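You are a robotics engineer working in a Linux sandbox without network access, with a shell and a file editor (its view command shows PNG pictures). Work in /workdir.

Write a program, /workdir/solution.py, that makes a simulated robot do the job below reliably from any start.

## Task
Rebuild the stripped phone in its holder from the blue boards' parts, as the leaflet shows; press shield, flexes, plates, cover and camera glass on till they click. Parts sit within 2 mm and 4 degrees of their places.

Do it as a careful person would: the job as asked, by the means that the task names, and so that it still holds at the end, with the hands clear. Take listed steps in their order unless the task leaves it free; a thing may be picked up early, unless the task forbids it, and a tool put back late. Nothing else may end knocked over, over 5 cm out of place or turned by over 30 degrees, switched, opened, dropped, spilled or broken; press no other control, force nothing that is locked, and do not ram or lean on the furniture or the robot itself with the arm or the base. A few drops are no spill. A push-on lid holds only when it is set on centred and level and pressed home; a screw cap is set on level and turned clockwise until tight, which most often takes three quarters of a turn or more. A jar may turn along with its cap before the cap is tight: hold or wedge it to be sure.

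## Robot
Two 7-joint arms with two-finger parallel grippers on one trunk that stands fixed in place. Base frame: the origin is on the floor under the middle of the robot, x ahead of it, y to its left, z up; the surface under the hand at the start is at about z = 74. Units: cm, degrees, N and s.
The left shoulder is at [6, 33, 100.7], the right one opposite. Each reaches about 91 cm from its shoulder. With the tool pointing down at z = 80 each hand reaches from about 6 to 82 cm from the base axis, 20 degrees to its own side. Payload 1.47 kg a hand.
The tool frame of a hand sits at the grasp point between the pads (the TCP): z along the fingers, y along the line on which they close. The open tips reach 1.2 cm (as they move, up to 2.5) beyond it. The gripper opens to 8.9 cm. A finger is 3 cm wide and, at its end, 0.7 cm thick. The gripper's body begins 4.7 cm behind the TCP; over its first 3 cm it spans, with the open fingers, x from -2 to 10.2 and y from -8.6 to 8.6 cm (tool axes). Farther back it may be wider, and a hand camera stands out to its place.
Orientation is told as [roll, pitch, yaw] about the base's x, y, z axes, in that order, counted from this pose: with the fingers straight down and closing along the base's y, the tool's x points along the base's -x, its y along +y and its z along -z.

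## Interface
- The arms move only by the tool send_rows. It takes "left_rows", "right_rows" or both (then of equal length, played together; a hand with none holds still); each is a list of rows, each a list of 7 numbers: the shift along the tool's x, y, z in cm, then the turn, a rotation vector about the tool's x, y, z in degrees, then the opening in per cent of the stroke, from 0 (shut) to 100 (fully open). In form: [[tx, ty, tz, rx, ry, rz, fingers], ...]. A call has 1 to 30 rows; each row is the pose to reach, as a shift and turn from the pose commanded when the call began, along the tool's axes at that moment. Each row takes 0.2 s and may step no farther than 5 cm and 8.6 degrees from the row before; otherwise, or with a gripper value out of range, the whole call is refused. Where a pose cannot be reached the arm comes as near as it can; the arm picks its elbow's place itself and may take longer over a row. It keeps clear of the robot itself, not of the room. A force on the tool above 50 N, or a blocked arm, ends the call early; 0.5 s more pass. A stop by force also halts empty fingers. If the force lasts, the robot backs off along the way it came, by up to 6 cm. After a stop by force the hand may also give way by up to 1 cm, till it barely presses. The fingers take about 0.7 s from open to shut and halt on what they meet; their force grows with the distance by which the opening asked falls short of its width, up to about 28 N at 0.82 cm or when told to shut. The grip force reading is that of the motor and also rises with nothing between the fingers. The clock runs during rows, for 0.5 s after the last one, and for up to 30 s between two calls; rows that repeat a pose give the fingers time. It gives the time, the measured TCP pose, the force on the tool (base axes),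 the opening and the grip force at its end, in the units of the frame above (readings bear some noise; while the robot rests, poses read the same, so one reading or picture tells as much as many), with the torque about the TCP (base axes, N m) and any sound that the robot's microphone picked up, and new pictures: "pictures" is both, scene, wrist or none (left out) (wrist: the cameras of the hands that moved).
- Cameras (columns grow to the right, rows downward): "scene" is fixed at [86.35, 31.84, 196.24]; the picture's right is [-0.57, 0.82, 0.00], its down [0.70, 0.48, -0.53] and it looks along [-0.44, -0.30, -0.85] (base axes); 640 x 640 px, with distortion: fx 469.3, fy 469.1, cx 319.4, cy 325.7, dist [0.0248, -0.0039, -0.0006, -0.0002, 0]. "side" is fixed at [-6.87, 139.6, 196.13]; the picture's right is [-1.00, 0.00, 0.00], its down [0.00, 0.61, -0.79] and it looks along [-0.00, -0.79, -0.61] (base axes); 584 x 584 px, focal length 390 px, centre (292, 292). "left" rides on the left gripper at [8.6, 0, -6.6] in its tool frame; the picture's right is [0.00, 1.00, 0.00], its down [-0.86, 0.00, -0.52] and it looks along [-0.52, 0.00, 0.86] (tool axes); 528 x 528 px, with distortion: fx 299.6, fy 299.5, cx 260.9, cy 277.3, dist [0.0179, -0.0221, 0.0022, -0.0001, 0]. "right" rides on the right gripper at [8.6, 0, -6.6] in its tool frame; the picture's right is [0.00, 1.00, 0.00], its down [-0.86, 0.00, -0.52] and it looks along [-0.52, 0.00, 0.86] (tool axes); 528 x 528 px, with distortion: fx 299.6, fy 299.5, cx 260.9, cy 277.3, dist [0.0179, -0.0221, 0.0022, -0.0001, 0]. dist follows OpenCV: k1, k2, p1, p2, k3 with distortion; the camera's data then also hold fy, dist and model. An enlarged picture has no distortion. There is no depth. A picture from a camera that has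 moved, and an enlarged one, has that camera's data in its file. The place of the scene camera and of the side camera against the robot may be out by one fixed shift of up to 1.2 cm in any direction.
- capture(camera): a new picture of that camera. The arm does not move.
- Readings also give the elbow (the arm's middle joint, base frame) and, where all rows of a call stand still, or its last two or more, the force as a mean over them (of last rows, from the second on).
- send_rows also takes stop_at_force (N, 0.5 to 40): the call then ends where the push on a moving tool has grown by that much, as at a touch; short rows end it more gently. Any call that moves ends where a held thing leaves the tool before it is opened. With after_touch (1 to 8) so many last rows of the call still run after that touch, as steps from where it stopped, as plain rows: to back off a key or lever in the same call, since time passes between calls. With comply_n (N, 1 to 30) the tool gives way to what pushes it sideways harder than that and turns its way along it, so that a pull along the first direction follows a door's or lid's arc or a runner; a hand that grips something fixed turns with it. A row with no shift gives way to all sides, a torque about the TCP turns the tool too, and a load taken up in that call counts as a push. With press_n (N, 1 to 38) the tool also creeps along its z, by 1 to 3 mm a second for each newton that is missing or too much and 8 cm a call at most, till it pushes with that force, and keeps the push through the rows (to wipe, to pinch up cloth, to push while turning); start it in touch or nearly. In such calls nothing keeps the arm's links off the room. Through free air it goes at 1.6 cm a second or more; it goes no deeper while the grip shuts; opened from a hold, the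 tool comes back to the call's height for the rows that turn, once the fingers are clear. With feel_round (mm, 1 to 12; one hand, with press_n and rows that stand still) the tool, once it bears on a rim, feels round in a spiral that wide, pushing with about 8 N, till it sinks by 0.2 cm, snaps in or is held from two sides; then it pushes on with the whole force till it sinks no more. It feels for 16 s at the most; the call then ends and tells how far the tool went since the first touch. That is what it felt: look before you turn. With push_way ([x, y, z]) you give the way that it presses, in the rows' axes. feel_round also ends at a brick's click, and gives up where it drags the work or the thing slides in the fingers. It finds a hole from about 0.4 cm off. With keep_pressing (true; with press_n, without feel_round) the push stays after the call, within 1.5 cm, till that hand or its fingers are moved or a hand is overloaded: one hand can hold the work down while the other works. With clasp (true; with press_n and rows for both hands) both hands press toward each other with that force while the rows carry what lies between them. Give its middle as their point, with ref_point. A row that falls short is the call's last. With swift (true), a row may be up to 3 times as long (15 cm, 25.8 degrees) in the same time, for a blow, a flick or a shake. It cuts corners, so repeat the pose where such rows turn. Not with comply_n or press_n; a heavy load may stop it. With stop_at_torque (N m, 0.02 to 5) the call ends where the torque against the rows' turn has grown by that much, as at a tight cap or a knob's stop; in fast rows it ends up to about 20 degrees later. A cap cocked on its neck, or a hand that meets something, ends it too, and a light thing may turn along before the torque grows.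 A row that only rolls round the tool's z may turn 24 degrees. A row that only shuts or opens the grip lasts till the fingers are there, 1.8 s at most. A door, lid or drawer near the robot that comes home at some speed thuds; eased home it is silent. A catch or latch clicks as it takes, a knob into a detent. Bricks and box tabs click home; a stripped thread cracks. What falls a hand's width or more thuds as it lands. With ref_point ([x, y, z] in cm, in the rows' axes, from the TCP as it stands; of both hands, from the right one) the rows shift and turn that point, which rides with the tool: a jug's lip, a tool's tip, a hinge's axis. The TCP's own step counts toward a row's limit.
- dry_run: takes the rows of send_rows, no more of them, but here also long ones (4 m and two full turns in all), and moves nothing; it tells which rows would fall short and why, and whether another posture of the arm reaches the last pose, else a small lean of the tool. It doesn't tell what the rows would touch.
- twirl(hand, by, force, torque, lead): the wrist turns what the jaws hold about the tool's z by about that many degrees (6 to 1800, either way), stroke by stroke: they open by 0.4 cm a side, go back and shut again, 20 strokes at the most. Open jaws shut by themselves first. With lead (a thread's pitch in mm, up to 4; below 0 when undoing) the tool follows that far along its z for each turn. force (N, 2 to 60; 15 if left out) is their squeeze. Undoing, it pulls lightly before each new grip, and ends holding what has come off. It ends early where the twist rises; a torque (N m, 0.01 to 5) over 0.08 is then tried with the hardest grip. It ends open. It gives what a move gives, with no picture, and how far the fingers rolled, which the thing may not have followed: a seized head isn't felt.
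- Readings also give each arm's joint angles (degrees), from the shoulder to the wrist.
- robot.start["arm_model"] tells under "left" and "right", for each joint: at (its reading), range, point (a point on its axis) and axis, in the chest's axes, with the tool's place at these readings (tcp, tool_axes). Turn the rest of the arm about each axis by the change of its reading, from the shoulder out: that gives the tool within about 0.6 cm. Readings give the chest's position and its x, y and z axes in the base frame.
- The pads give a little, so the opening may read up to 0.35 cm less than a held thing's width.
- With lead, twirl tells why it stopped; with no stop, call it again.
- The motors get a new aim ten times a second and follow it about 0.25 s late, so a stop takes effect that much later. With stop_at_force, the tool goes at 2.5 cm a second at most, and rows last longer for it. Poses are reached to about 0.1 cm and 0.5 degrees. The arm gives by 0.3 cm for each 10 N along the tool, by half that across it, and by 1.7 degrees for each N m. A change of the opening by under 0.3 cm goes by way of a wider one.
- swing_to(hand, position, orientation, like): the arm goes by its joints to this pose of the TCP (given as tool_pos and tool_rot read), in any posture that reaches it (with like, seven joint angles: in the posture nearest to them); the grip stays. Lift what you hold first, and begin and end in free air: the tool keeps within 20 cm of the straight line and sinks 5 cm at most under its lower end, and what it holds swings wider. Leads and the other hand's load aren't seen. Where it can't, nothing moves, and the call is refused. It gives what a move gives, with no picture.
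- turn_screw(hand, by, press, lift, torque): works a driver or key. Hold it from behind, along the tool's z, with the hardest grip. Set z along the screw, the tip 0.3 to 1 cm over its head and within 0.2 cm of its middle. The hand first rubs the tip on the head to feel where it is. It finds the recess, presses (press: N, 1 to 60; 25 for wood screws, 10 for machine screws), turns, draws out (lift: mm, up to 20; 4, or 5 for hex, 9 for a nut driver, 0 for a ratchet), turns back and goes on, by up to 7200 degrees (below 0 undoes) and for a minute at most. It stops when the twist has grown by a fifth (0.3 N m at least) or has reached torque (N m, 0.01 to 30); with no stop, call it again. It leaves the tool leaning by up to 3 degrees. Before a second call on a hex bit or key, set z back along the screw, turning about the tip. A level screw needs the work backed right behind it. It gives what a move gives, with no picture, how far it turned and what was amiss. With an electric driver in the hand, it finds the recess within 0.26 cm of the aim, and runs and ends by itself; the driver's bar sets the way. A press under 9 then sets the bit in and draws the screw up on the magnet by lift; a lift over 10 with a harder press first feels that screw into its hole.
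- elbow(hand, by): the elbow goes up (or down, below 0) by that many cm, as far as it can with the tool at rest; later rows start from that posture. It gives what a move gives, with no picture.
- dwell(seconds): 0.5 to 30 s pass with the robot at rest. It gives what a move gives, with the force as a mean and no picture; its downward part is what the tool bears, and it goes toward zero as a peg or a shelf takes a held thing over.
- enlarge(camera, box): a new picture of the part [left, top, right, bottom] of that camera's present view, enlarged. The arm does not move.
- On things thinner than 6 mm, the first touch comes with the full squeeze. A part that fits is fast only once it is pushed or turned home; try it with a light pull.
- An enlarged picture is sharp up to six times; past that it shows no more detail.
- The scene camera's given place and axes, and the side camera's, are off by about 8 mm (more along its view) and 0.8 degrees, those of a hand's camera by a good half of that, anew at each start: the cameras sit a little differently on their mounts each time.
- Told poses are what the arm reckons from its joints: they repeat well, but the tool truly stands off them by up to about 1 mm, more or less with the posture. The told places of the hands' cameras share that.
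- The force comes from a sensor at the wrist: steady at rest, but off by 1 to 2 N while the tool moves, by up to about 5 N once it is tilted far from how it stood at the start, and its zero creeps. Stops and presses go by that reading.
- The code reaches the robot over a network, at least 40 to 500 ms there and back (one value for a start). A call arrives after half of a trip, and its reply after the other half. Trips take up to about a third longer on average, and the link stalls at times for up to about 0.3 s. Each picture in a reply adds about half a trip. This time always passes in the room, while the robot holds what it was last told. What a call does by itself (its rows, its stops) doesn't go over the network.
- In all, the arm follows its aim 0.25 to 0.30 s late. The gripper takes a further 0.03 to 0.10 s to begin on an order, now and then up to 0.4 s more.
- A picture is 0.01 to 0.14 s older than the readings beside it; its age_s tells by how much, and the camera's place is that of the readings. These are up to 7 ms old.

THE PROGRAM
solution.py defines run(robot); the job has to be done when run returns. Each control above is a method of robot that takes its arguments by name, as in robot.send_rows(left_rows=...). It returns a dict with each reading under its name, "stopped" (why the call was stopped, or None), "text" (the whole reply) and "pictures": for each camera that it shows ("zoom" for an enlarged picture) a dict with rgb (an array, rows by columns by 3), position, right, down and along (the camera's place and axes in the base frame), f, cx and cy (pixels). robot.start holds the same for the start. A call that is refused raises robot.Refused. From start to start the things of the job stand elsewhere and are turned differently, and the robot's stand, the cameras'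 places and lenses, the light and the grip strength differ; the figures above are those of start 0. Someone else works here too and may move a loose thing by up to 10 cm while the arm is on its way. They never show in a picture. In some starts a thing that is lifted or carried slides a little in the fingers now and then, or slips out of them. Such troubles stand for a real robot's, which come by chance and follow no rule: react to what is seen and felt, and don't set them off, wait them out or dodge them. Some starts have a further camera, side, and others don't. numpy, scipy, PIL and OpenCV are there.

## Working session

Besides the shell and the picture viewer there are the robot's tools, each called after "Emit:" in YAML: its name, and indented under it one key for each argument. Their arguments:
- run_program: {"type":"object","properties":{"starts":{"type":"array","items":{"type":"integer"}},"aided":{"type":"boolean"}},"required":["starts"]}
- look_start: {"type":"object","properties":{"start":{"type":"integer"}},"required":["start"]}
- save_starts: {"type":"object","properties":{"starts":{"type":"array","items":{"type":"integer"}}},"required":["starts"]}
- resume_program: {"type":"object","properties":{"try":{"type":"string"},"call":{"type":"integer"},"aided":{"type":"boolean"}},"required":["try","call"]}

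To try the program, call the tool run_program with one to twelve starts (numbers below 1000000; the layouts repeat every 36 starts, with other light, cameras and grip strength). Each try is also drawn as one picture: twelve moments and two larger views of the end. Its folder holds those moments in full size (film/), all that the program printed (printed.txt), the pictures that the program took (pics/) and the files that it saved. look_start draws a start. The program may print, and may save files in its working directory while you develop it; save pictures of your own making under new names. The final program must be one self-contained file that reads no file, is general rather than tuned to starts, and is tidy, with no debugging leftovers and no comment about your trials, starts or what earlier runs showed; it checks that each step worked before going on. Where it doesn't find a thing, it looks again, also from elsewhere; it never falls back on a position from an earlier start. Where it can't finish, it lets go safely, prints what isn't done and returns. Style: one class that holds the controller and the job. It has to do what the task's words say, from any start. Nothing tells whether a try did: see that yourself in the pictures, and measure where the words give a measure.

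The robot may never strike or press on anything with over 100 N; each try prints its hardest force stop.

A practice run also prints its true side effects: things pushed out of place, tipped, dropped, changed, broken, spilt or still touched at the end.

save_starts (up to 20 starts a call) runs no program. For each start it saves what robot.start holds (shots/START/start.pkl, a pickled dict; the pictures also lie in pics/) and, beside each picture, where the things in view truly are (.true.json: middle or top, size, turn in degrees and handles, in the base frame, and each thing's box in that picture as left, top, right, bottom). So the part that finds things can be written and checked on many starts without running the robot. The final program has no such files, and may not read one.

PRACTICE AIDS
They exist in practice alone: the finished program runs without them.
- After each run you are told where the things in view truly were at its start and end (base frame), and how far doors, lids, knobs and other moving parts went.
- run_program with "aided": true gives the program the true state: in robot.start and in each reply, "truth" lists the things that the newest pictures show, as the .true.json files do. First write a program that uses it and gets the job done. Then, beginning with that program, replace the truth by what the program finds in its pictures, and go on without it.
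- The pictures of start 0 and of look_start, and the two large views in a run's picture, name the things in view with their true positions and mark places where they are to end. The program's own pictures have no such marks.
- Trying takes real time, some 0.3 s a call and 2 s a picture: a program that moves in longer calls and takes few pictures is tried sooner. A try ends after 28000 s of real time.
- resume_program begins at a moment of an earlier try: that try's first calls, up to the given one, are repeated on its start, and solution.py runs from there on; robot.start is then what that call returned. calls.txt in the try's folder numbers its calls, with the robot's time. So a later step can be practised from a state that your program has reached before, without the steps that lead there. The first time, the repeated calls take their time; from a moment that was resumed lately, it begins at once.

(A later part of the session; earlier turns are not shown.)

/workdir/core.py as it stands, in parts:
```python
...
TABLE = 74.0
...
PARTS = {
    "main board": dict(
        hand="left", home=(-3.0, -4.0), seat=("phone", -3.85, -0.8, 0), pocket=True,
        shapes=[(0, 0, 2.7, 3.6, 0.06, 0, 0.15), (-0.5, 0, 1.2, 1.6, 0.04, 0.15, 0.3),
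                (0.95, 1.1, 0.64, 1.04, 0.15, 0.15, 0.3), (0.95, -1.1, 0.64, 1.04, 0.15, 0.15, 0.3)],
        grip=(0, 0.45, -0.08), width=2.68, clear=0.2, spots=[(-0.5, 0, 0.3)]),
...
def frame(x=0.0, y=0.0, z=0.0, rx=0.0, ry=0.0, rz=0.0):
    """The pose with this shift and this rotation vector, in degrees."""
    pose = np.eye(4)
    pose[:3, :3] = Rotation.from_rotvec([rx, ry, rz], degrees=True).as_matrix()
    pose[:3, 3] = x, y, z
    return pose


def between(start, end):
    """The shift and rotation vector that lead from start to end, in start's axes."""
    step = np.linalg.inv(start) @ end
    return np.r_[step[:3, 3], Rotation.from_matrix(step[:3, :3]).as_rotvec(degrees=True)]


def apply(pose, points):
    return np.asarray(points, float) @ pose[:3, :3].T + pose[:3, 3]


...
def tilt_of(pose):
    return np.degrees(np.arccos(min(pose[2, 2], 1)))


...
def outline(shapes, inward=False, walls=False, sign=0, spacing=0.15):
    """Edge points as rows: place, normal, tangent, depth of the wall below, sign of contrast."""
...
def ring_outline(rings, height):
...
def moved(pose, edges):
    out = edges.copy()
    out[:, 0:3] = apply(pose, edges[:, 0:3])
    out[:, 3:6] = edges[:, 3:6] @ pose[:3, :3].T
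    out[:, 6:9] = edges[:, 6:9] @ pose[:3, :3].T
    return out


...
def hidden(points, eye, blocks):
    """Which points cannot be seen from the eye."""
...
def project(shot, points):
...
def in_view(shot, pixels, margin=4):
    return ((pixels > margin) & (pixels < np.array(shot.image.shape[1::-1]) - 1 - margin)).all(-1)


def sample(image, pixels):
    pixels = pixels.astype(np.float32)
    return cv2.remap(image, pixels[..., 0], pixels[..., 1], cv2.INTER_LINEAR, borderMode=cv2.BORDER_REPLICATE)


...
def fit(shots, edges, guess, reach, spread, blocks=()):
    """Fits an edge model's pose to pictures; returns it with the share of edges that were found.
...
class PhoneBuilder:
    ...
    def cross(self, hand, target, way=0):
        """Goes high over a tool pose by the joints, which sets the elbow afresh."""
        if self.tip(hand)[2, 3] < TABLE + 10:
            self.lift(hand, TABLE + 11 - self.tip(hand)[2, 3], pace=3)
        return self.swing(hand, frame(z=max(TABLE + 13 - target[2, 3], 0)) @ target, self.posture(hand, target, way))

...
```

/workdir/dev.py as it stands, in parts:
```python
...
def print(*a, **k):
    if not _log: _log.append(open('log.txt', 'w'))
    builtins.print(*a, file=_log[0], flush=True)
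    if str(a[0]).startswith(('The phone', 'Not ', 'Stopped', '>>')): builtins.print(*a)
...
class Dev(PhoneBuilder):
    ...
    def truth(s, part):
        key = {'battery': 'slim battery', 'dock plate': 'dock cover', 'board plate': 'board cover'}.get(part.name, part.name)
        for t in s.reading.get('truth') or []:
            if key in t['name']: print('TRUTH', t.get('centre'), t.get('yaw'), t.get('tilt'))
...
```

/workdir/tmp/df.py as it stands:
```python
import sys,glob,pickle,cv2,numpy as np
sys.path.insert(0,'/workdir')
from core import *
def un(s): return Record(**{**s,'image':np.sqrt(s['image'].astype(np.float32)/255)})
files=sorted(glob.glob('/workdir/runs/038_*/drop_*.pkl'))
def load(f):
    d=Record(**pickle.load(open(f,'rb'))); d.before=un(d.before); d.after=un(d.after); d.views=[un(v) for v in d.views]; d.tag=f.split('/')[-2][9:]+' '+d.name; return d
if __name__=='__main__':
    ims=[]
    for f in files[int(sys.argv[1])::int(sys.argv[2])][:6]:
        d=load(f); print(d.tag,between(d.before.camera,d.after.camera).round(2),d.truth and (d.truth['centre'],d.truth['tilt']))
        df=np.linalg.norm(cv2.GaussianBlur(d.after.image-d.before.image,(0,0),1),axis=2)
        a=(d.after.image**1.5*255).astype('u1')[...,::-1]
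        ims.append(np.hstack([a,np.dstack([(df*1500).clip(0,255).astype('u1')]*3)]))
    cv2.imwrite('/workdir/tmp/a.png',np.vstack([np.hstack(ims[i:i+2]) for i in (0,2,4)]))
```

View /workdir/tmp/a.png

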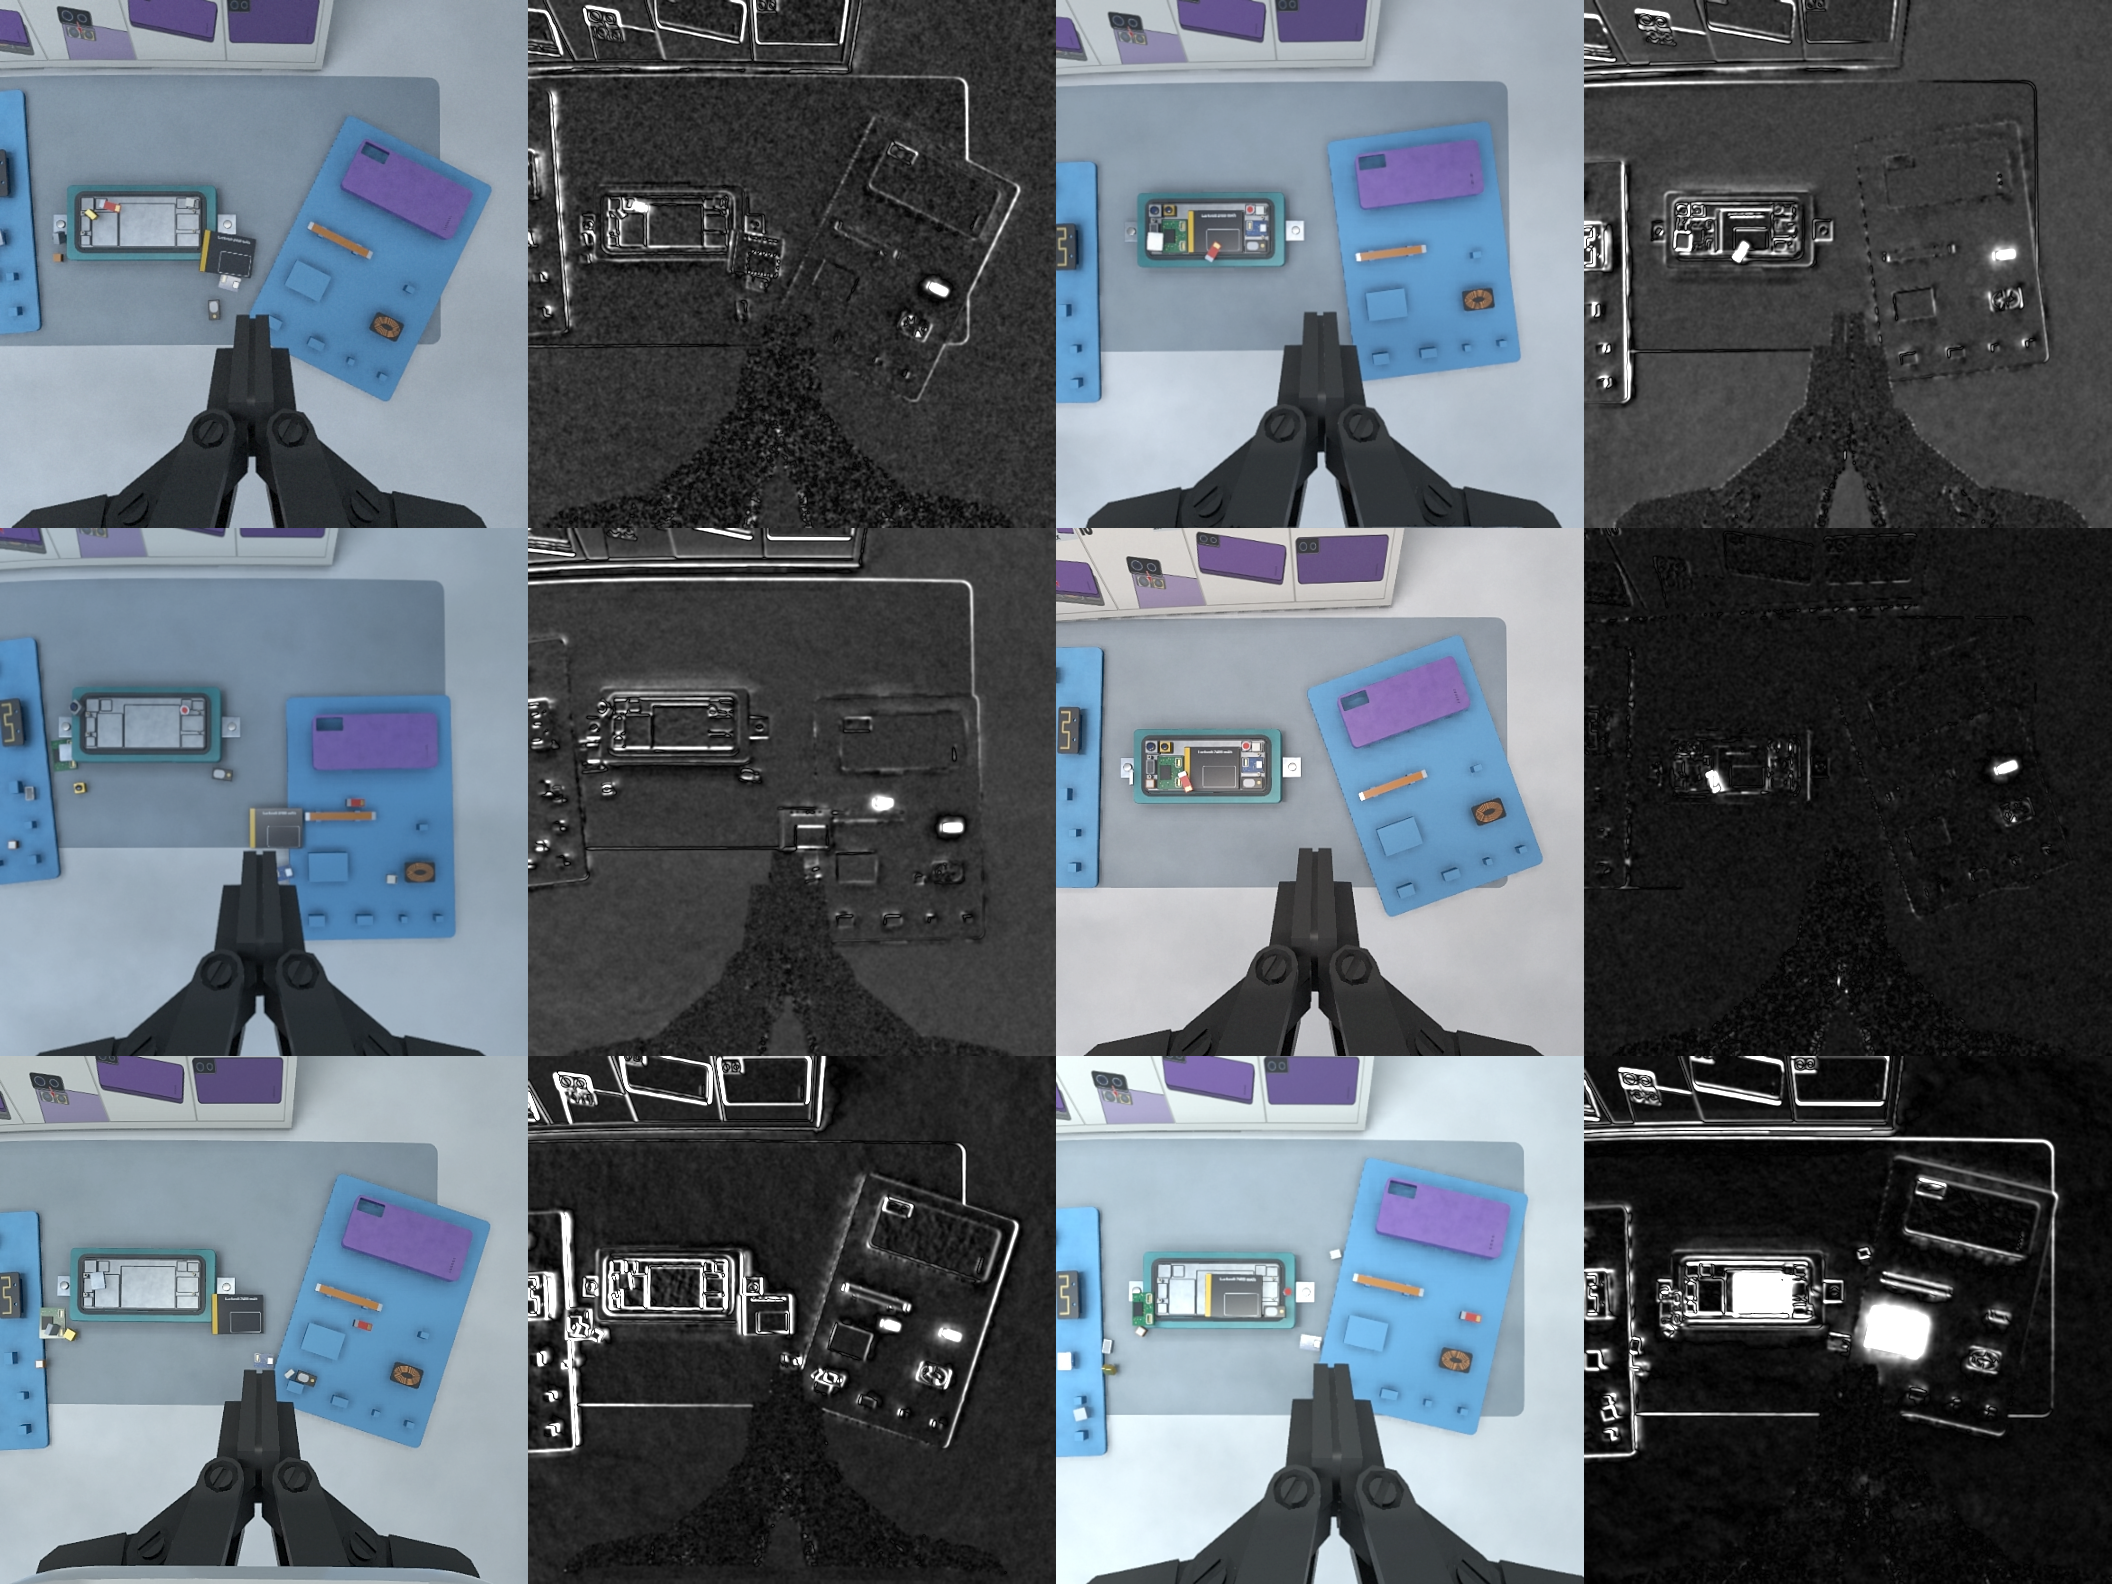

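```bash
cd /workdir; cat > tmp/rec.py <<'E'
import sys; sys.path[:0]=['/workdir','/workdir/tmp']
from core import *
from df import files, load
def ground_grid(middle, span, scale):
    ticks = np.arange(-span * scale, span * scale + 1) / scale
    return np.dstack(np.meshgrid(ticks, ticks, [0.0])) + middle
def change_map(before, after, ground):
    maps, seen = [], True
    for shot in (before, after):
        pixels = project(shot, ground)
        seen = seen & in_view(shot, pixels) & ~hidden(ground, shot.camera[:3, 3], shot.blocks)
        maps.append(cv2.GaussianBlur(sample(shot.image, pixels), (0, 0), 1))
    old, new = maps
    old = old * np.median((new / (old+1e-3))[seen], axis=0)
    near=np.ones((3,3),np.uint8)
    d = np.maximum(new - cv2.dilate(old,near), cv2.erode(old,near) - new).clip(0)
    return np.linalg.norm(d, axis=2) * seen, np.linalg.norm(new-old,axis=2)*seen, new
if __name__=='__main__':
    ims=[]
    for f in files[int(sys.argv[1])::int(sys.argv[2])][:6]:
        d=load(f); g=ground_grid([*d.after.camera[:2,3],TABLE+1.2],26,10)
        a,b,new=change_map(d.before,d.after,g)
        print(d.tag,np.median(a),np.percentile(a,99),np.median(b),np.percentile(b,99))
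        ims.append(np.hstack([(new**1.5*255).astype('u1')[...,::-1]]+[np.dstack([(x*1500).clip(0,255).astype('u1')]*3) for x in (b,a)])[:,:,:])
    cv2.imwrite('/workdir/tmp/a.png',cv2.resize(np.vstack([np.hstack(ims[i:i+2]) for i in (0,2,4)]),None,fx=.65,fy=.65,interpolation=cv2.INTER_AREA))
E
python3 tmp/rec.py 5 17
```

```text
1 charging coil 0.00013202429 0.04825357 0.0043358635 0.11192898
2 charging coil 0.0 0.01747214 0.0026501785 0.06526483
5 charging coil 5.0246716e-05 0.064848185 0.0026037372 0.09530344
6 charging coil 0.00027370453 0.05167806 0.003441721 0.1341448
8 charging coil 0.0 0.048311733 0.002462137 0.105131544
9 camera glass 0.0 0.020907775 0.004633197 0.07777641
```

View /workdir/tmp/a.png

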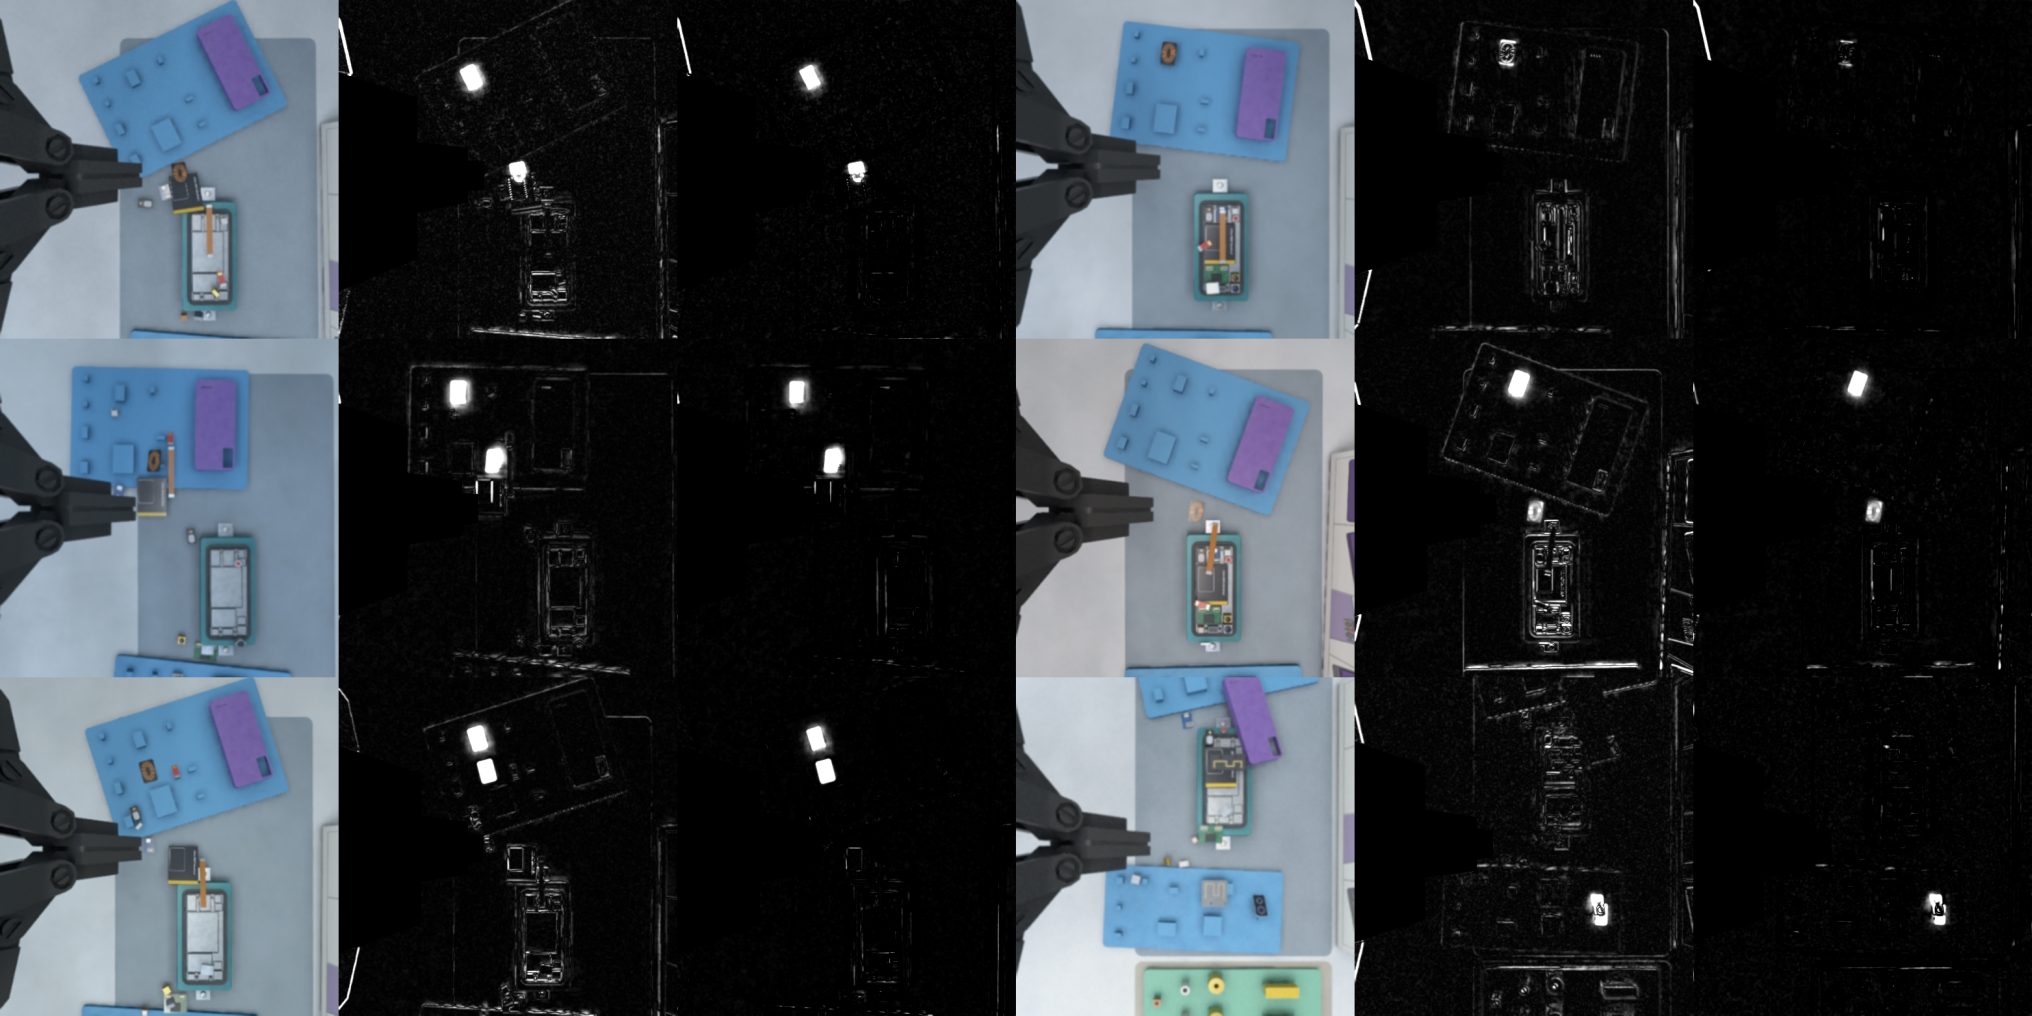

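```bash
cd /workdir; cat > tmp/rec.py <<'E'
import sys,time; sys.path[:0]=['/workdir','/workdir/tmp']
import core
from core import *
from df import files, load
def ground_grid(middle, span, scale):
    ticks = np.arange(-span * scale, span * scale + 1) / scale
    return np.dstack(np.meshgrid(ticks, ticks, [0.0])) + middle
def top_view(shot, ground, blur):
    pixels = project(shot, ground)
    seen = in_view(shot, pixels) & ~hidden(ground, shot.camera[:3, 3], shot.blocks)
    return sample(cv2.GaussianBlur(shot.image, (0, 0), blur), pixels), seen
def changes(before, after, middle, size):
    ground = ground_grid(middle, 28, 10)
    (old, seen), (new, seen_now) = (top_view(shot, ground, 0.8) for shot in (before, after))
    seen &= seen_now & (ground[...,0] > after.camera[0,3]-17)
    old = old * np.median((new / (old + 1e-3))[seen], axis=0)
    change = np.linalg.norm(np.maximum(new - cv2.dilate(old, None), cv2.erode(old, None) - new).clip(0), axis=2) * seen
    change = cv2.GaussianBlur((change / (change + 0.05)).astype(np.float32), (0, 0), 3 * size)
    cells = np.argwhere((change == maximum_filter(change, int(15 * size))) & (change > 0.03))
    return [(float(change[c]), ground[c]) for c in sorted(map(tuple, cells), key=lambda cell: -change[cell])]
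def mkpart(name):
    usual = dict(pocket=False, clicks=False, eager=False, rings=None, ends=None, traps=(), twist=0, drift=0, pinch=0.3, sure=0.75)
    part=Record(name=name, **{**usual, **PARTS[name]}); part.size, part.top = max(part.shapes[0][2:4]), part.shapes[0][6]; return part
if __name__=='__main__':
    for f in files:
        d=load(f); part=mkpart(d.name)
        if not d.truth: print(d.tag,'no truth'); continue
        c=changes(d.before,d.after,[*d.after.camera[:2,3],TABLE+1.2],np.sqrt(np.prod(part.shapes[0][2:4])))
        T=np.array(d.truth['centre']); ds=[np.linalg.norm((p-T)[:2]) for _,p in c]
        k=int(np.argmin(ds)) if ds else -1
        ped=[np.linalg.norm((p-d.pedestal[:3,3])[:2]) for _,p in c]
        if k<0 or k>1 or ds[k]>0.45: print(d.tag,'size',part.size,'moved %.1f'%np.linalg.norm((T-d.pedestal[:3,3])[:2]),'rank',k,[(round(s,2),round(a,1),'P' if b<1 else '') for (s,_),a,b in zip(c,ds,ped)][:6])
E
python3 tmp/rec.py
```

```text
1 back cover size 13.6 moved 29.8 rank 1 [(0.7, np.float64(29.3), 'P'), (0.61, np.float64(0.8), '')]
1 battery flex size 2.2 moved 34.6 rank 1 [(0.74, np.float64(34.6), 'P'), (0.67, np.float64(0.5), ''), (0.22, np.float64(15.8), ''), (0.21, np.float64(34.0), ''), (0.17, np.float64(6.4), ''), (0.15, np.float64(23.0), '')]
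1 coin motor size 1.0 moved 71.3 rank 361 [(0.66, np.float64(71.2), 'P'), (0.31, np.float64(59.2), ''), (0.31, np.float64(75.2), ''), (0.28, np.float64(45.7), ''), (0.23, np.float64(73.9), ''), (0.22, np.float64(52.6), '')]
1 headphone jack size 1.1 moved 28.9 rank 1 [(0.67, np.float64(28.8), 'P'), (0.6, np.float64(0.7), ''), (0.25, np.float64(17.5), ''), (0.23, np.float64(24.7), ''), (0.23, np.float64(15.4), ''), (0.22, np.float64(19.6), '')]
1 long flex size 7.85 moved 18.2 rank 1 [(0.7, np.float64(18.0), 'P'), (0.54, np.float64(2.3), ''), (0.1, np.float64(17.7), ''), (0.09, np.float64(20.1), ''), (0.08, np.float64(25.4), ''), (0.08, np.float64(19.7), '')]
1 main camera size 1.3 moved 9.6 rank 0 [(0.63, np.float64(0.6), ''), (0.61, np.float64(9.4), 'P'), (0.2, np.float64(33.2), ''), (0.19, np.float64(19.3), ''), (0.19, np.float64(21.1), ''), (0.19, np.float64(7.1), '')]
2 back cover size 13.6 moved 23.9 rank 1 [(0.71, np.float64(23.9), 'P'), (0.65, np.float64(0.6), '')]
2 battery flex size 2.2 moved 29.4 rank 1 [(0.77, np.float64(29.6), 'P'), (0.73, np.float64(0.6), ''), (0.22, np.float64(15.6), ''), (0.19, np.float64(14.5), ''), (0.18, np.float64(20.6), ''), (0.18, np.float64(3.2), '')]
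2 board plate size 4.1 moved 17.0 rank 1 [(0.75, np.float64(16.8), 'P'), (0.46, np.float64(0.6), ''), (0.07, np.float64(8.3), ''), (0.07, np.float64(23.8), ''), (0.07, np.float64(19.2), ''), (0.07, np.float64(26.4), '')]
2 camera glass size 3.25 moved 9.4 rank 0 [(0.8, np.float64(0.6), ''), (0.79, np.float64(9.5), 'P'), (0.39, np.float64(5.7), ''), (0.2, np.float64(18.5), ''), (0.17, np.float64(14.7), ''), (0.17, np.float64(19.8), '')]
2 charging coil size 3.4 moved 0.3 rank 0 [(0.22, np.float64(1.5), ''), (0.19, np.float64(1.8), ''), (0.15, np.float64(40.2), ''), (0.12, np.float64(29.5), ''), (0.11, np.float64(28.1), ''), (0.11, np.float64(25.5), '')]
2 dock plate size 5.3 moved 2.3 rank 0 [(0.76, np.float64(1.7), 'P'), (0.12, np.float64(17.6), ''), (0.1, np.float64(25.0), ''), (0.09, np.float64(19.3), ''), (0.09, np.float64(29.8), ''), (0.07, np.float64(22.1), '')]
2 long flex size 7.85 moved 18.6 rank 1 [(0.71, np.float64(18.6), 'P'), (0.55, np.float64(2.0), ''), (0.14, np.float64(18.7), ''), (0.12, np.float64(16.8), ''), (0.12, np.float64(20.6), ''), (0.11, np.float64(22.2), '')]
3 back cover no truth
3 battery flex size 2.2 moved 3.0 rank 0 [(0.79, np.float64(0.5), ''), (0.76, np.float64(3.0), 'P'), (0.26, np.float64(39.3), ''), (0.22, np.float64(29.3), ''), (0.22, np.float64(27.1), ''), (0.2, np.float64(6.2), '')]
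3 board plate size 4.1 moved 11.0 rank 1 [(0.76, np.float64(11.0), 'P'), (0.61, np.float64(0.7), ''), (0.17, np.float64(35.4), ''), (0.15, np.float64(22.2), ''), (0.12, np.float64(18.2), ''), (0.08, np.float64(30.8), '')]
3 long flex size 7.85 moved 14.4 rank 1 [(0.69, np.float64(14.1), 'P'), (0.5, np.float64(2.7), ''), (0.12, np.float64(25.4), ''), (0.11, np.float64(26.0), ''), (0.1, np.float64(21.2), ''), (0.1, np.float64(24.9), '')]
5 back cover no truth
5 battery size 6.0 moved 7.3 rank 0 [(0.82, np.float64(7.3), 'P'), (0.05, np.float64(14.3), ''), (0.05, np.float64(20.5), ''), (0.04, np.float64(25.5), ''), (0.04, np.float64(22.1), ''), (0.04, np.float64(27.0), '')]
5 camera glass no truth
5 dock board size 2.3 moved 6.5 rank 1 [(0.64, np.float64(6.6), 'P'), (0.27, np.float64(1.0), ''), (0.17, np.float64(36.9), ''), (0.16, np.float64(44.4), ''), (0.14, np.float64(45.9), ''), (0.12, np.float64(5.3), '')]
5 dock plate size 5.3 moved 5.0 rank 1 [(0.75, np.float64(5.0), 'P'), (0.72, np.float64(0.6), ''), (0.14, np.float64(29.4), ''), (0.13, np.float64(33.4), ''), (0.11, np.float64(22.8), ''), (0.1, np.float64(8.2), '')]
5 long flex size 7.85 moved 3.6 rank 0 [(0.73, np.float64(2.9), 'P'), (0.14, np.float64(42.7), ''), (0.14, np.float64(20.0), ''), (0.1, np.float64(16.8), ''), (0.09, np.float64(33.5), ''), (0.09, np.float64(32.0), '')]
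5 main camera size 1.3 moved 17.6 rank 0 [(0.62, np.float64(0.5), ''), (0.3, np.float64(29.7), ''), (0.26, np.float64(13.2), ''), (0.25, np.float64(16.8), ''), (0.25, np.float64(27.7), ''), (0.24, np.float64(29.2), '')]
5 speaker box size 2.3 moved 23.0 rank 0 [(0.73, np.float64(0.5), ''), (0.72, np.float64(23.5), 'P'), (0.21, np.float64(8.6), ''), (0.2, np.float64(12.7), ''), (0.19, np.float64(13.4), ''), (0.17, np.float64(22.5), '')]
6 back cover no truth
6 battery flex size 2.2 moved 32.3 rank 1 [(0.74, np.float64(32.5), 'P'), (0.63, np.float64(0.7), ''), (0.18, np.float64(3.3), ''), (0.14, np.float64(10.7), ''), (0.12, np.float64(33.4), ''), (0.1, np.float64(5.5), '')]
6 camera glass no truth
6 dock plate size 5.3 moved 0.1 rank 0 [(0.11, np.float64(1.0), ''), (0.1, np.float64(18.0), ''), (0.08, np.float64(13.4), ''), (0.07, np.float64(39.7), ''), (0.06, np.float64(22.4), ''), (0.06, np.float64(29.8), '')]
6 long flex size 7.85 moved 14.6 rank 2 [(0.69, np.float64(14.7), 'P'), (0.51, np.float64(2.0), ''), (0.49, np.float64(1.4), ''), (0.17, np.float64(8.8), ''), (0.12, np.float64(20.4), ''), (0.08, np.float64(20.3), '')]
7 back cover no truth
7 battery flex size 2.2 moved 9.7 rank 1 [(0.77, np.float64(9.7), 'P'), (0.75, np.float64(0.5), ''), (0.28, np.float64(28.1), ''), (0.22, np.float64(37.6), ''), (0.21, np.float64(41.2), ''), (0.21, np.float64(29.3), '')]
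7 board plate size 4.1 moved 11.4 rank 1 [(0.75, np.float64(11.2), 'P'), (0.64, np.float64(0.5), ''), (0.08, np.float64(16.9), ''), (0.08, np.float64(17.5), ''), (0.07, np.float64(25.2), ''), (0.07, np.float64(17.7), '')]
7 camera glass size 3.25 moved 0.0 rank 3 [(0.22, np.float64(6.8), ''), (0.22, np.float64(33.0), ''), (0.14, np.float64(15.6), ''), (0.13, np.float64(1.2), ''), (0.11, np.float64(9.4), ''), (0.11, np.float64(16.4), '')]
7 charging coil size 3.4 moved 30.5 rank 1 [(0.81, np.float64(30.3), 'P'), (0.52, np.float64(0.6), ''), (0.15, np.float64(8.0), ''), (0.08, np.float64(22.6), ''), (0.06, np.float64(13.9), ''), (0.05, np.float64(16.9), '')]
7 chip shield size 1.86 moved 11.2 rank 1 [(0.82, np.float64(11.2), 'P'), (0.43, np.float64(0.6), ''), (0.38, np.float64(4.1), ''), (0.33, np.float64(8.5), ''), (0.24, np.float64(35.4), ''), (0.23, np.float64(33.9), '')]
7 dock plate size 5.3 moved 14.2 rank 1 [(0.76, np.float64(14.2), 'P'), (0.52, np.float64(0.9), ''), (0.08, np.float64(8.0), ''), (0.08, np.float64(17.5), ''), (0.07, np.float64(28.0), ''), (0.07, np.float64(26.6), '')]
7 long flex size 7.85 moved 10.8 rank 0 [(0.76, np.float64(1.7), ''), (0.74, np.float64(10.7), 'P'), (0.15, np.float64(17.2), ''), (0.12, np.float64(9.8), ''), (0.08, np.float64(20.3), ''), (0.08, np.float64(10.7), '')]
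8 back cover size 13.6 moved 8.0 rank 0 [(0.7, np.float64(3.0), ''), (0.03, np.float64(23.4), '')]
8 battery size 6.0 moved 10.4 rank 0 [(0.79, np.float64(0.5), ''), (0.77, np.float64(10.5), 'P'), (0.05, np.float64(18.1), ''), (0.05, np.float64(25.3), ''), (0.04, np.float64(29.3), ''), (0.04, np.float64(25.3), '')]
8 board plate size 4.1 moved 2.0 rank 1 [(0.6, np.float64(2.8), 'P'), (0.6, np.float64(0.6), ''), (0.08, np.float64(20.1), ''), (0.06, np.float64(32.4), ''), (0.06, np.float64(31.4), ''), (0.06, np.float64(13.8), '')]
8 camera glass no truth
8 coin motor size 1.0 moved 21.2 rank 0 [(0.68, np.float64(0.5), ''), (0.67, np.float64(21.4), 'P'), (0.33, np.float64(22.6), ''), (0.33, np.float64(21.4), ''), (0.26, np.float64(19.6), ''), (0.25, np.float64(22.8), '')]
8 dock board size 2.3 moved 4.7 rank 1 [(0.5, np.float64(5.3), 'P'), (0.43, np.float64(0.5), ''), (0.1, np.float64(23.4), ''), (0.1, np.float64(28.8), ''), (0.09, np.float64(27.0), ''), (0.08, np.float64(31.5), '')]
8 dock plate size 5.3 moved 1.2 rank 0 [(0.76, np.float64(0.8), 'P'), (0.1, np.float64(15.4), ''), (0.08, np.float64(29.0), ''), (0.07, np.float64(33.9), ''), (0.06, np.float64(35.4), ''), (0.06, np.float64(27.4), '')]
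8 long flex size 7.85 moved 15.5 rank 1 [(0.71, np.float64(15.4), 'P'), (0.48, np.float64(2.4), ''), (0.45, np.float64(2.5), ''), (0.12, np.float64(18.7), ''), (0.11, np.float64(6.4), ''), (0.11, np.float64(23.9), '')]
8 main camera size 1.3 moved 12.1 rank 2 [(0.79, np.float64(1.9), ''), (0.64, np.float64(12.2), 'P'), (0.6, np.float64(0.1), ''), (0.24, np.float64(5.9), ''), (0.24, np.float64(18.4), ''), (0.23, np.float64(18.6), '')]
9 back cover no truth
9 battery size 6.0 moved 14.9 rank 1 [(0.78, np.float64(14.7), 'P'), (0.77, np.float64(0.5), ''), (0.05, np.float64(24.8), ''), (0.05, np.float64(21.9), ''), (0.04, np.float64(19.5), ''), (0.04, np.float64(18.8), '')]
9 camera glass no truth
9 chip shield size 1.86 moved 14.6 rank 1 [(0.79, np.float64(14.6), 'P'), (0.38, np.float64(0.7), ''), (0.29, np.float64(24.1), ''), (0.28, np.float64(25.6), ''), (0.23, np.float64(24.0), ''), (0.21, np.float64(7.5), '')]
9 dock plate size 5.3 moved 19.7 rank 1 [(0.76, np.float64(19.5), 'P'), (0.45, np.float64(0.6), ''), (0.16, np.float64(33.2), ''), (0.08, np.float64(39.4), ''), (0.07, np.float64(24.1), ''), (0.07, np.float64(16.9), '')]
9 long flex size 7.85 moved 0.2 rank 0 [(0.14, np.float64(3.7), ''), (0.14, np.float64(35.2), ''), (0.13, np.float64(22.8), ''), (0.13, np.float64(3.9), ''), (0.11, np.float64(32.5), ''), (0.1, np.float64(21.1), '')]
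9 speaker box size 2.3 moved 15.5 rank 1 [(0.7, np.float64(16.0), 'P'), (0.53, np.float64(0.9), ''), (0.22, np.float64(13.8), ''), (0.18, np.float64(20.0), ''), (0.18, np.float64(20.1), ''), (0.17, np.float64(19.3), '')]
```

```bash
cd /workdir; cat > tmp/rec2.py <<'E'
from rec import *
from numpy.lib.stride_tricks import sliding_window_view
HOLLOW={'chip shield':[(0,0,1.26,1.66,0.04,0,0.15)]}
def solid_outline(part):
    _, _, length, breadth, radius, bottom, top = part.shapes[0]
    gap=max(0.15,part.size/24)
    faces = [outline(part.shapes,spacing=gap), *([ring_outline(part.rings, top)[::2]] if part.rings else []),
             moved(frame(rx=180), outline([(0, 0, length, breadth, radius, 0, -bottom), *HOLLOW.get(part.name,[])],spacing=gap))]
    for turn in range(0, 360 * (top - bottom > 0.35), 90):
        across, depth = (breadth, length) if turn % 180 else (length, breadth)
        wall = outline([(0, 0, across - radius * (radius<0.4), top - bottom, 0, 0, depth / 2 - radius * (radius>=0.4 and part.size<2))],spacing=gap)
        faces.append(moved(frame(z=(top + bottom) / 2, rz=turn) @ frame(rx=90), wall))
    return np.vstack(faces)
def facing(edges, eye):
    way = eye - edges[:, :3]
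    return (np.cross(edges[:, 3:6], edges[:, 6:9]) * way).sum(1) > 0.2 * np.linalg.norm(way, axis=1)
_sight=core.sight
def sight(shot, edges, pose, blocks):
    return _sight(shot, edges[facing(edges, apply(np.linalg.inv(pose), shot.camera[:3,3]))], pose, blocks)
core.sight=sight
def edge_field(shot, ground, scale):
    image, seen = top_view(shot, ground, 0.5 * shot.focal[0] / (shot.camera[2, 3] - ground[0,0,2]) / scale)
    twice = ((cv2.Sobel(image, -1, 1, 0) + 1j * cv2.Sobel(image, -1, 0, 1)) ** 2).sum(2) / 64
    size = np.sqrt(abs(twice)) + 1e-9
    return (seen * twice / (size * (size + 0.02))).astype(np.complex64)
def attitudes(step, chunky):
    out=[]
    for tilt in range(0,181,15):
        if not chunky and 65<tilt<115: continue
        for way in np.linspace(0, 2*np.pi, max(4*round(6*np.sin(np.radians(tilt))),1), endpoint=False):
            lean=frame(rx=tilt*np.cos(way), ry=tilt*np.sin(way))
            out+=[frame(rz=yaw)@lean for yaw in np.arange(0,360,step)]
    return out
BIAS=0.3
def tumble(shots, edges, middle, span, turns, scale):
    """Poses in any attitude, within span of middle, at which a solid's edges match best."""
    reach = int((span + 0.7) * scale) + 1
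    radius = int(1.3 * np.linalg.norm(edges[:, :3], axis=1).max() * scale) + 2
    ground = ground_grid(middle, (reach + radius) / scale, scale)
    places = (ground_grid(middle, int(span*scale)/scale, scale)[:, :, None] + np.arange(-1.2, 1.3, 2.4/int(scale*.7+1))[:,None] * [0, 0, 1]).reshape(-1, 3)
    def cells(points, eye):
        flat = eye + (points - eye) * ((middle[2] - eye[2]) / (points[:, 2:] - eye[2]))
        return (flat - middle)[:, 1::-1] * scale
    views = [(shot.camera[:3, 3], sliding_window_view(edge_field(shot, ground, scale), (2 * reach + 1,) * 2),
              np.rint(cells(places, shot.camera[:3, 3])).astype(int).clip(-reach,reach) + reach) for shot in shots]
    found = []
    for turn in turns:
        turned, score = moved(frame(*middle) @ turn, edges), 0
        for eye, windows, shifts in views:
            seen = turned[facing(turned, eye)]
            marks = cells(seen[:, :3], eye)
            along = (cells(seen[:, :3] + 0.01 * seen[:, 6:9], eye) - marks) @ [1j, 1]
            rows, columns = (np.rint(marks).astype(int) + radius).T
            match = np.tensordot(-(along.conj() / along).astype(np.complex64), windows[rows, columns], 1).real - BIAS * len(seen)
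            score = score + match[shifts[:, 0], shifts[:, 1]]
        found.append((float(score.max()), frame(*places[score.argmax()]) @ turn))
    return sorted(found, key=lambda entry: -entry[0])
def overlay(shot, edges, pose):
    im = np.ascontiguousarray((shot.image ** 1.5 * 255).astype('u1')[..., ::-1])
    for p in sight(shot, edges, pose, ()).pixels: cv2.circle(im, tuple(np.rint(p * 16).astype(int)), 20, (0, 0, 255), -1, cv2.LINE_AA, 4)
    return im
def recognise(d, part, middle):
    _, _, length, breadth, radius, bottom, top = part.shapes[0]
    centre=frame(z=(top+bottom)/2)
    edges=moved(np.linalg.inv(centre),solid_outline(part)); shots=d.views[:2]
    step=np.clip(20/part.size,3,15)
    t0=time.time()
    found=tumble(shots,edges,middle,0.8+0.3*part.size,attitudes(step,top>0.35 and part.size<3),np.clip(18/part.size,4,14))
    t1=time.time(); picks=[]; res=[]
    for s,pose in found:
        if all(np.linalg.norm(between(pose,o)/[.5,.5,.5,25,25,25])>1 for o in picks):
            picks.append(pose)
            p,q=fit(shots,edges,pose,(0.15,0.15,0.15,0,0,0),(.3,.3,.3,10,10,10))
            if part.size>2: p,q=fit(shots,edges,p,(0,0,0,8,8,step),(.3,.3,.3,10,10,10))
            n=sum(len(sight(s_,edges,p,()).pixels) for s_ in shots)
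            res.append((round((q-.55)*n,1),round(q,2),n,round(s),p))
            if len(picks)==16: break
    res.sort(key=lambda r:-r[0])
    return res,edges,(round(t1-t0,1),round(time.time()-t1,1))
if __name__=='__main__':
    ims=[]; lo,hi=float(sys.argv[1]),float(sys.argv[2])
    for f in files:
        d=load(f); part=mkpart(d.name)
        if not d.truth or not lo<=d.truth['tilt']<=hi or d.truth['centre'][2]<70 or (len(sys.argv)>3 and not any(a in d.tag for a in sys.argv[3:])): continue
        T=np.array(d.truth['centre'])
        res,edges,t=recognise(d,part,np.array([T[0]+.3,T[1]-.2,TABLE+1.3]))
        p=res[0][4]
        print(f"{d.tag:18s} true {d.truth['tilt']:3d} got {tilt_of(p):3.0f} err",(p[:3,3]-T).round(1),t,[(r[0],r[1],round(tilt_of(r[4]))) for r in res[:3]],flush=True)
        for v in d.views[:2]:
            im=overlay(v,edges,p); c=project(v,T[None])[0]; r=int(im.shape[0]*(part.size+1.5)/max(part.size+5,8)/2)
            im=cv2.resize(cv2.getRectSubPix(im,(2*r,2*r),tuple(map(float,c))),(250,250),interpolation=cv2.INTER_AREA)
            cv2.putText(im,f"{d.tag[:14]} {d.truth['tilt']}/{tilt_of(p):.0f}",(3,14),0,.5,(0,255,255),1); ims.append(im)
    cols=8; ims+=[ims[0]*0]*(-len(ims)%cols)
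    cv2.imwrite('/workdir/tmp/a.png',np.vstack([np.hstack(ims[i:i+cols]) for i in range(0,len(ims),cols)]))
E
cd tmp; time python3 rec2.py 45 180
```

```text
1 coin motor       true  90 got 120 err [-0.8 -1.3 -0.4] (3.9, 0.1) [(-0.0, 0.0, 120), (-0.0, 0.0, 120), (-0.0, 0.0, 120)]
1 ear speaker      true  90 got  90 err [0.  0.  0.1] (4.4, 0.6) [(71.8, 0.99, 90), (53.4, 0.95, 82), (40.4, 0.86, 88)]
1 front camera     true 180 got 176 err [-0.1 -0.  -0. ] (4.3, 0.5) [(52.6, 0.96, 176), (52.6, 0.96, 176), (52.6, 0.96, 176)]
1 main camera      true  88 got  77 err [-0.  -0.3 -0. ] (4.1, 0.4) [(30.2, 0.81, 77), (30.2, 0.81, 77), (30.2, 0.81, 77)]
1 wide camera      true  96 got 142 err [ 1.4 -0.7 -1. ] (4.1, 0.5) [(2.0, 0.56, 142), (2.0, 0.56, 142), (2.0, 0.56, 142)]
3 chip shield      true 161 got 166 err [-0.   0.  -0.2] (2.0, 0.4) [(41.0, 0.84, 166), (38.0, 0.82, 163), (26.0, 0.74, 153)]
6 chip shield      true  66 got 148 err [ 1.4  0.8 -0.2] (2.0, 0.5) [(1.0, 0.56, 148), (-3.0, 0.53, 161), (-4.0, 0.52, 167)]
8 coin motor       true  90 got 164 err [-0.1 -0.4  0.4] (4.0, 0.4) [(0.4, 0.56, 164), (0.4, 0.56, 164), (0.4, 0.56, 164)]
8 main camera      true  93 got  94 err [-0.1 -0.1  0. ] (4.4, 0.4) [(39.2, 0.96, 94), (39.2, 0.96, 94), (39.2, 0.96, 94)]
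8 wide camera      true 103 got 102 err [-0.   0.   0.1] (4.1, 0.5) [(49.6, 0.94, 102), (49.6, 0.94, 102), (49.6, 0.94, 102)]
9 headphone jack   true 180 got 177 err [ 0.1 -0.  -0.1] (4.3, 0.6) [(35.3, 0.87, 177), (35.3, 0.87, 177), (29.6, 0.78, 165)]
9 main camera      true 180 got 174 err [-0.1  0.1 -0.1] (4.6, 0.5) [(27.2, 0.83, 174), (27.2, 0.83, 174), (27.2, 0.83, 174)]
9 wide camera      true 135 got 133 err [-0.1  0.1  0.1] (4.3, 0.5) [(73.4, 0.93, 133), (72.4, 0.93, 133), (72.4, 0.93, 133)]
real	0m57.502s
user	1m53.366s
sys	0m0.310s
```

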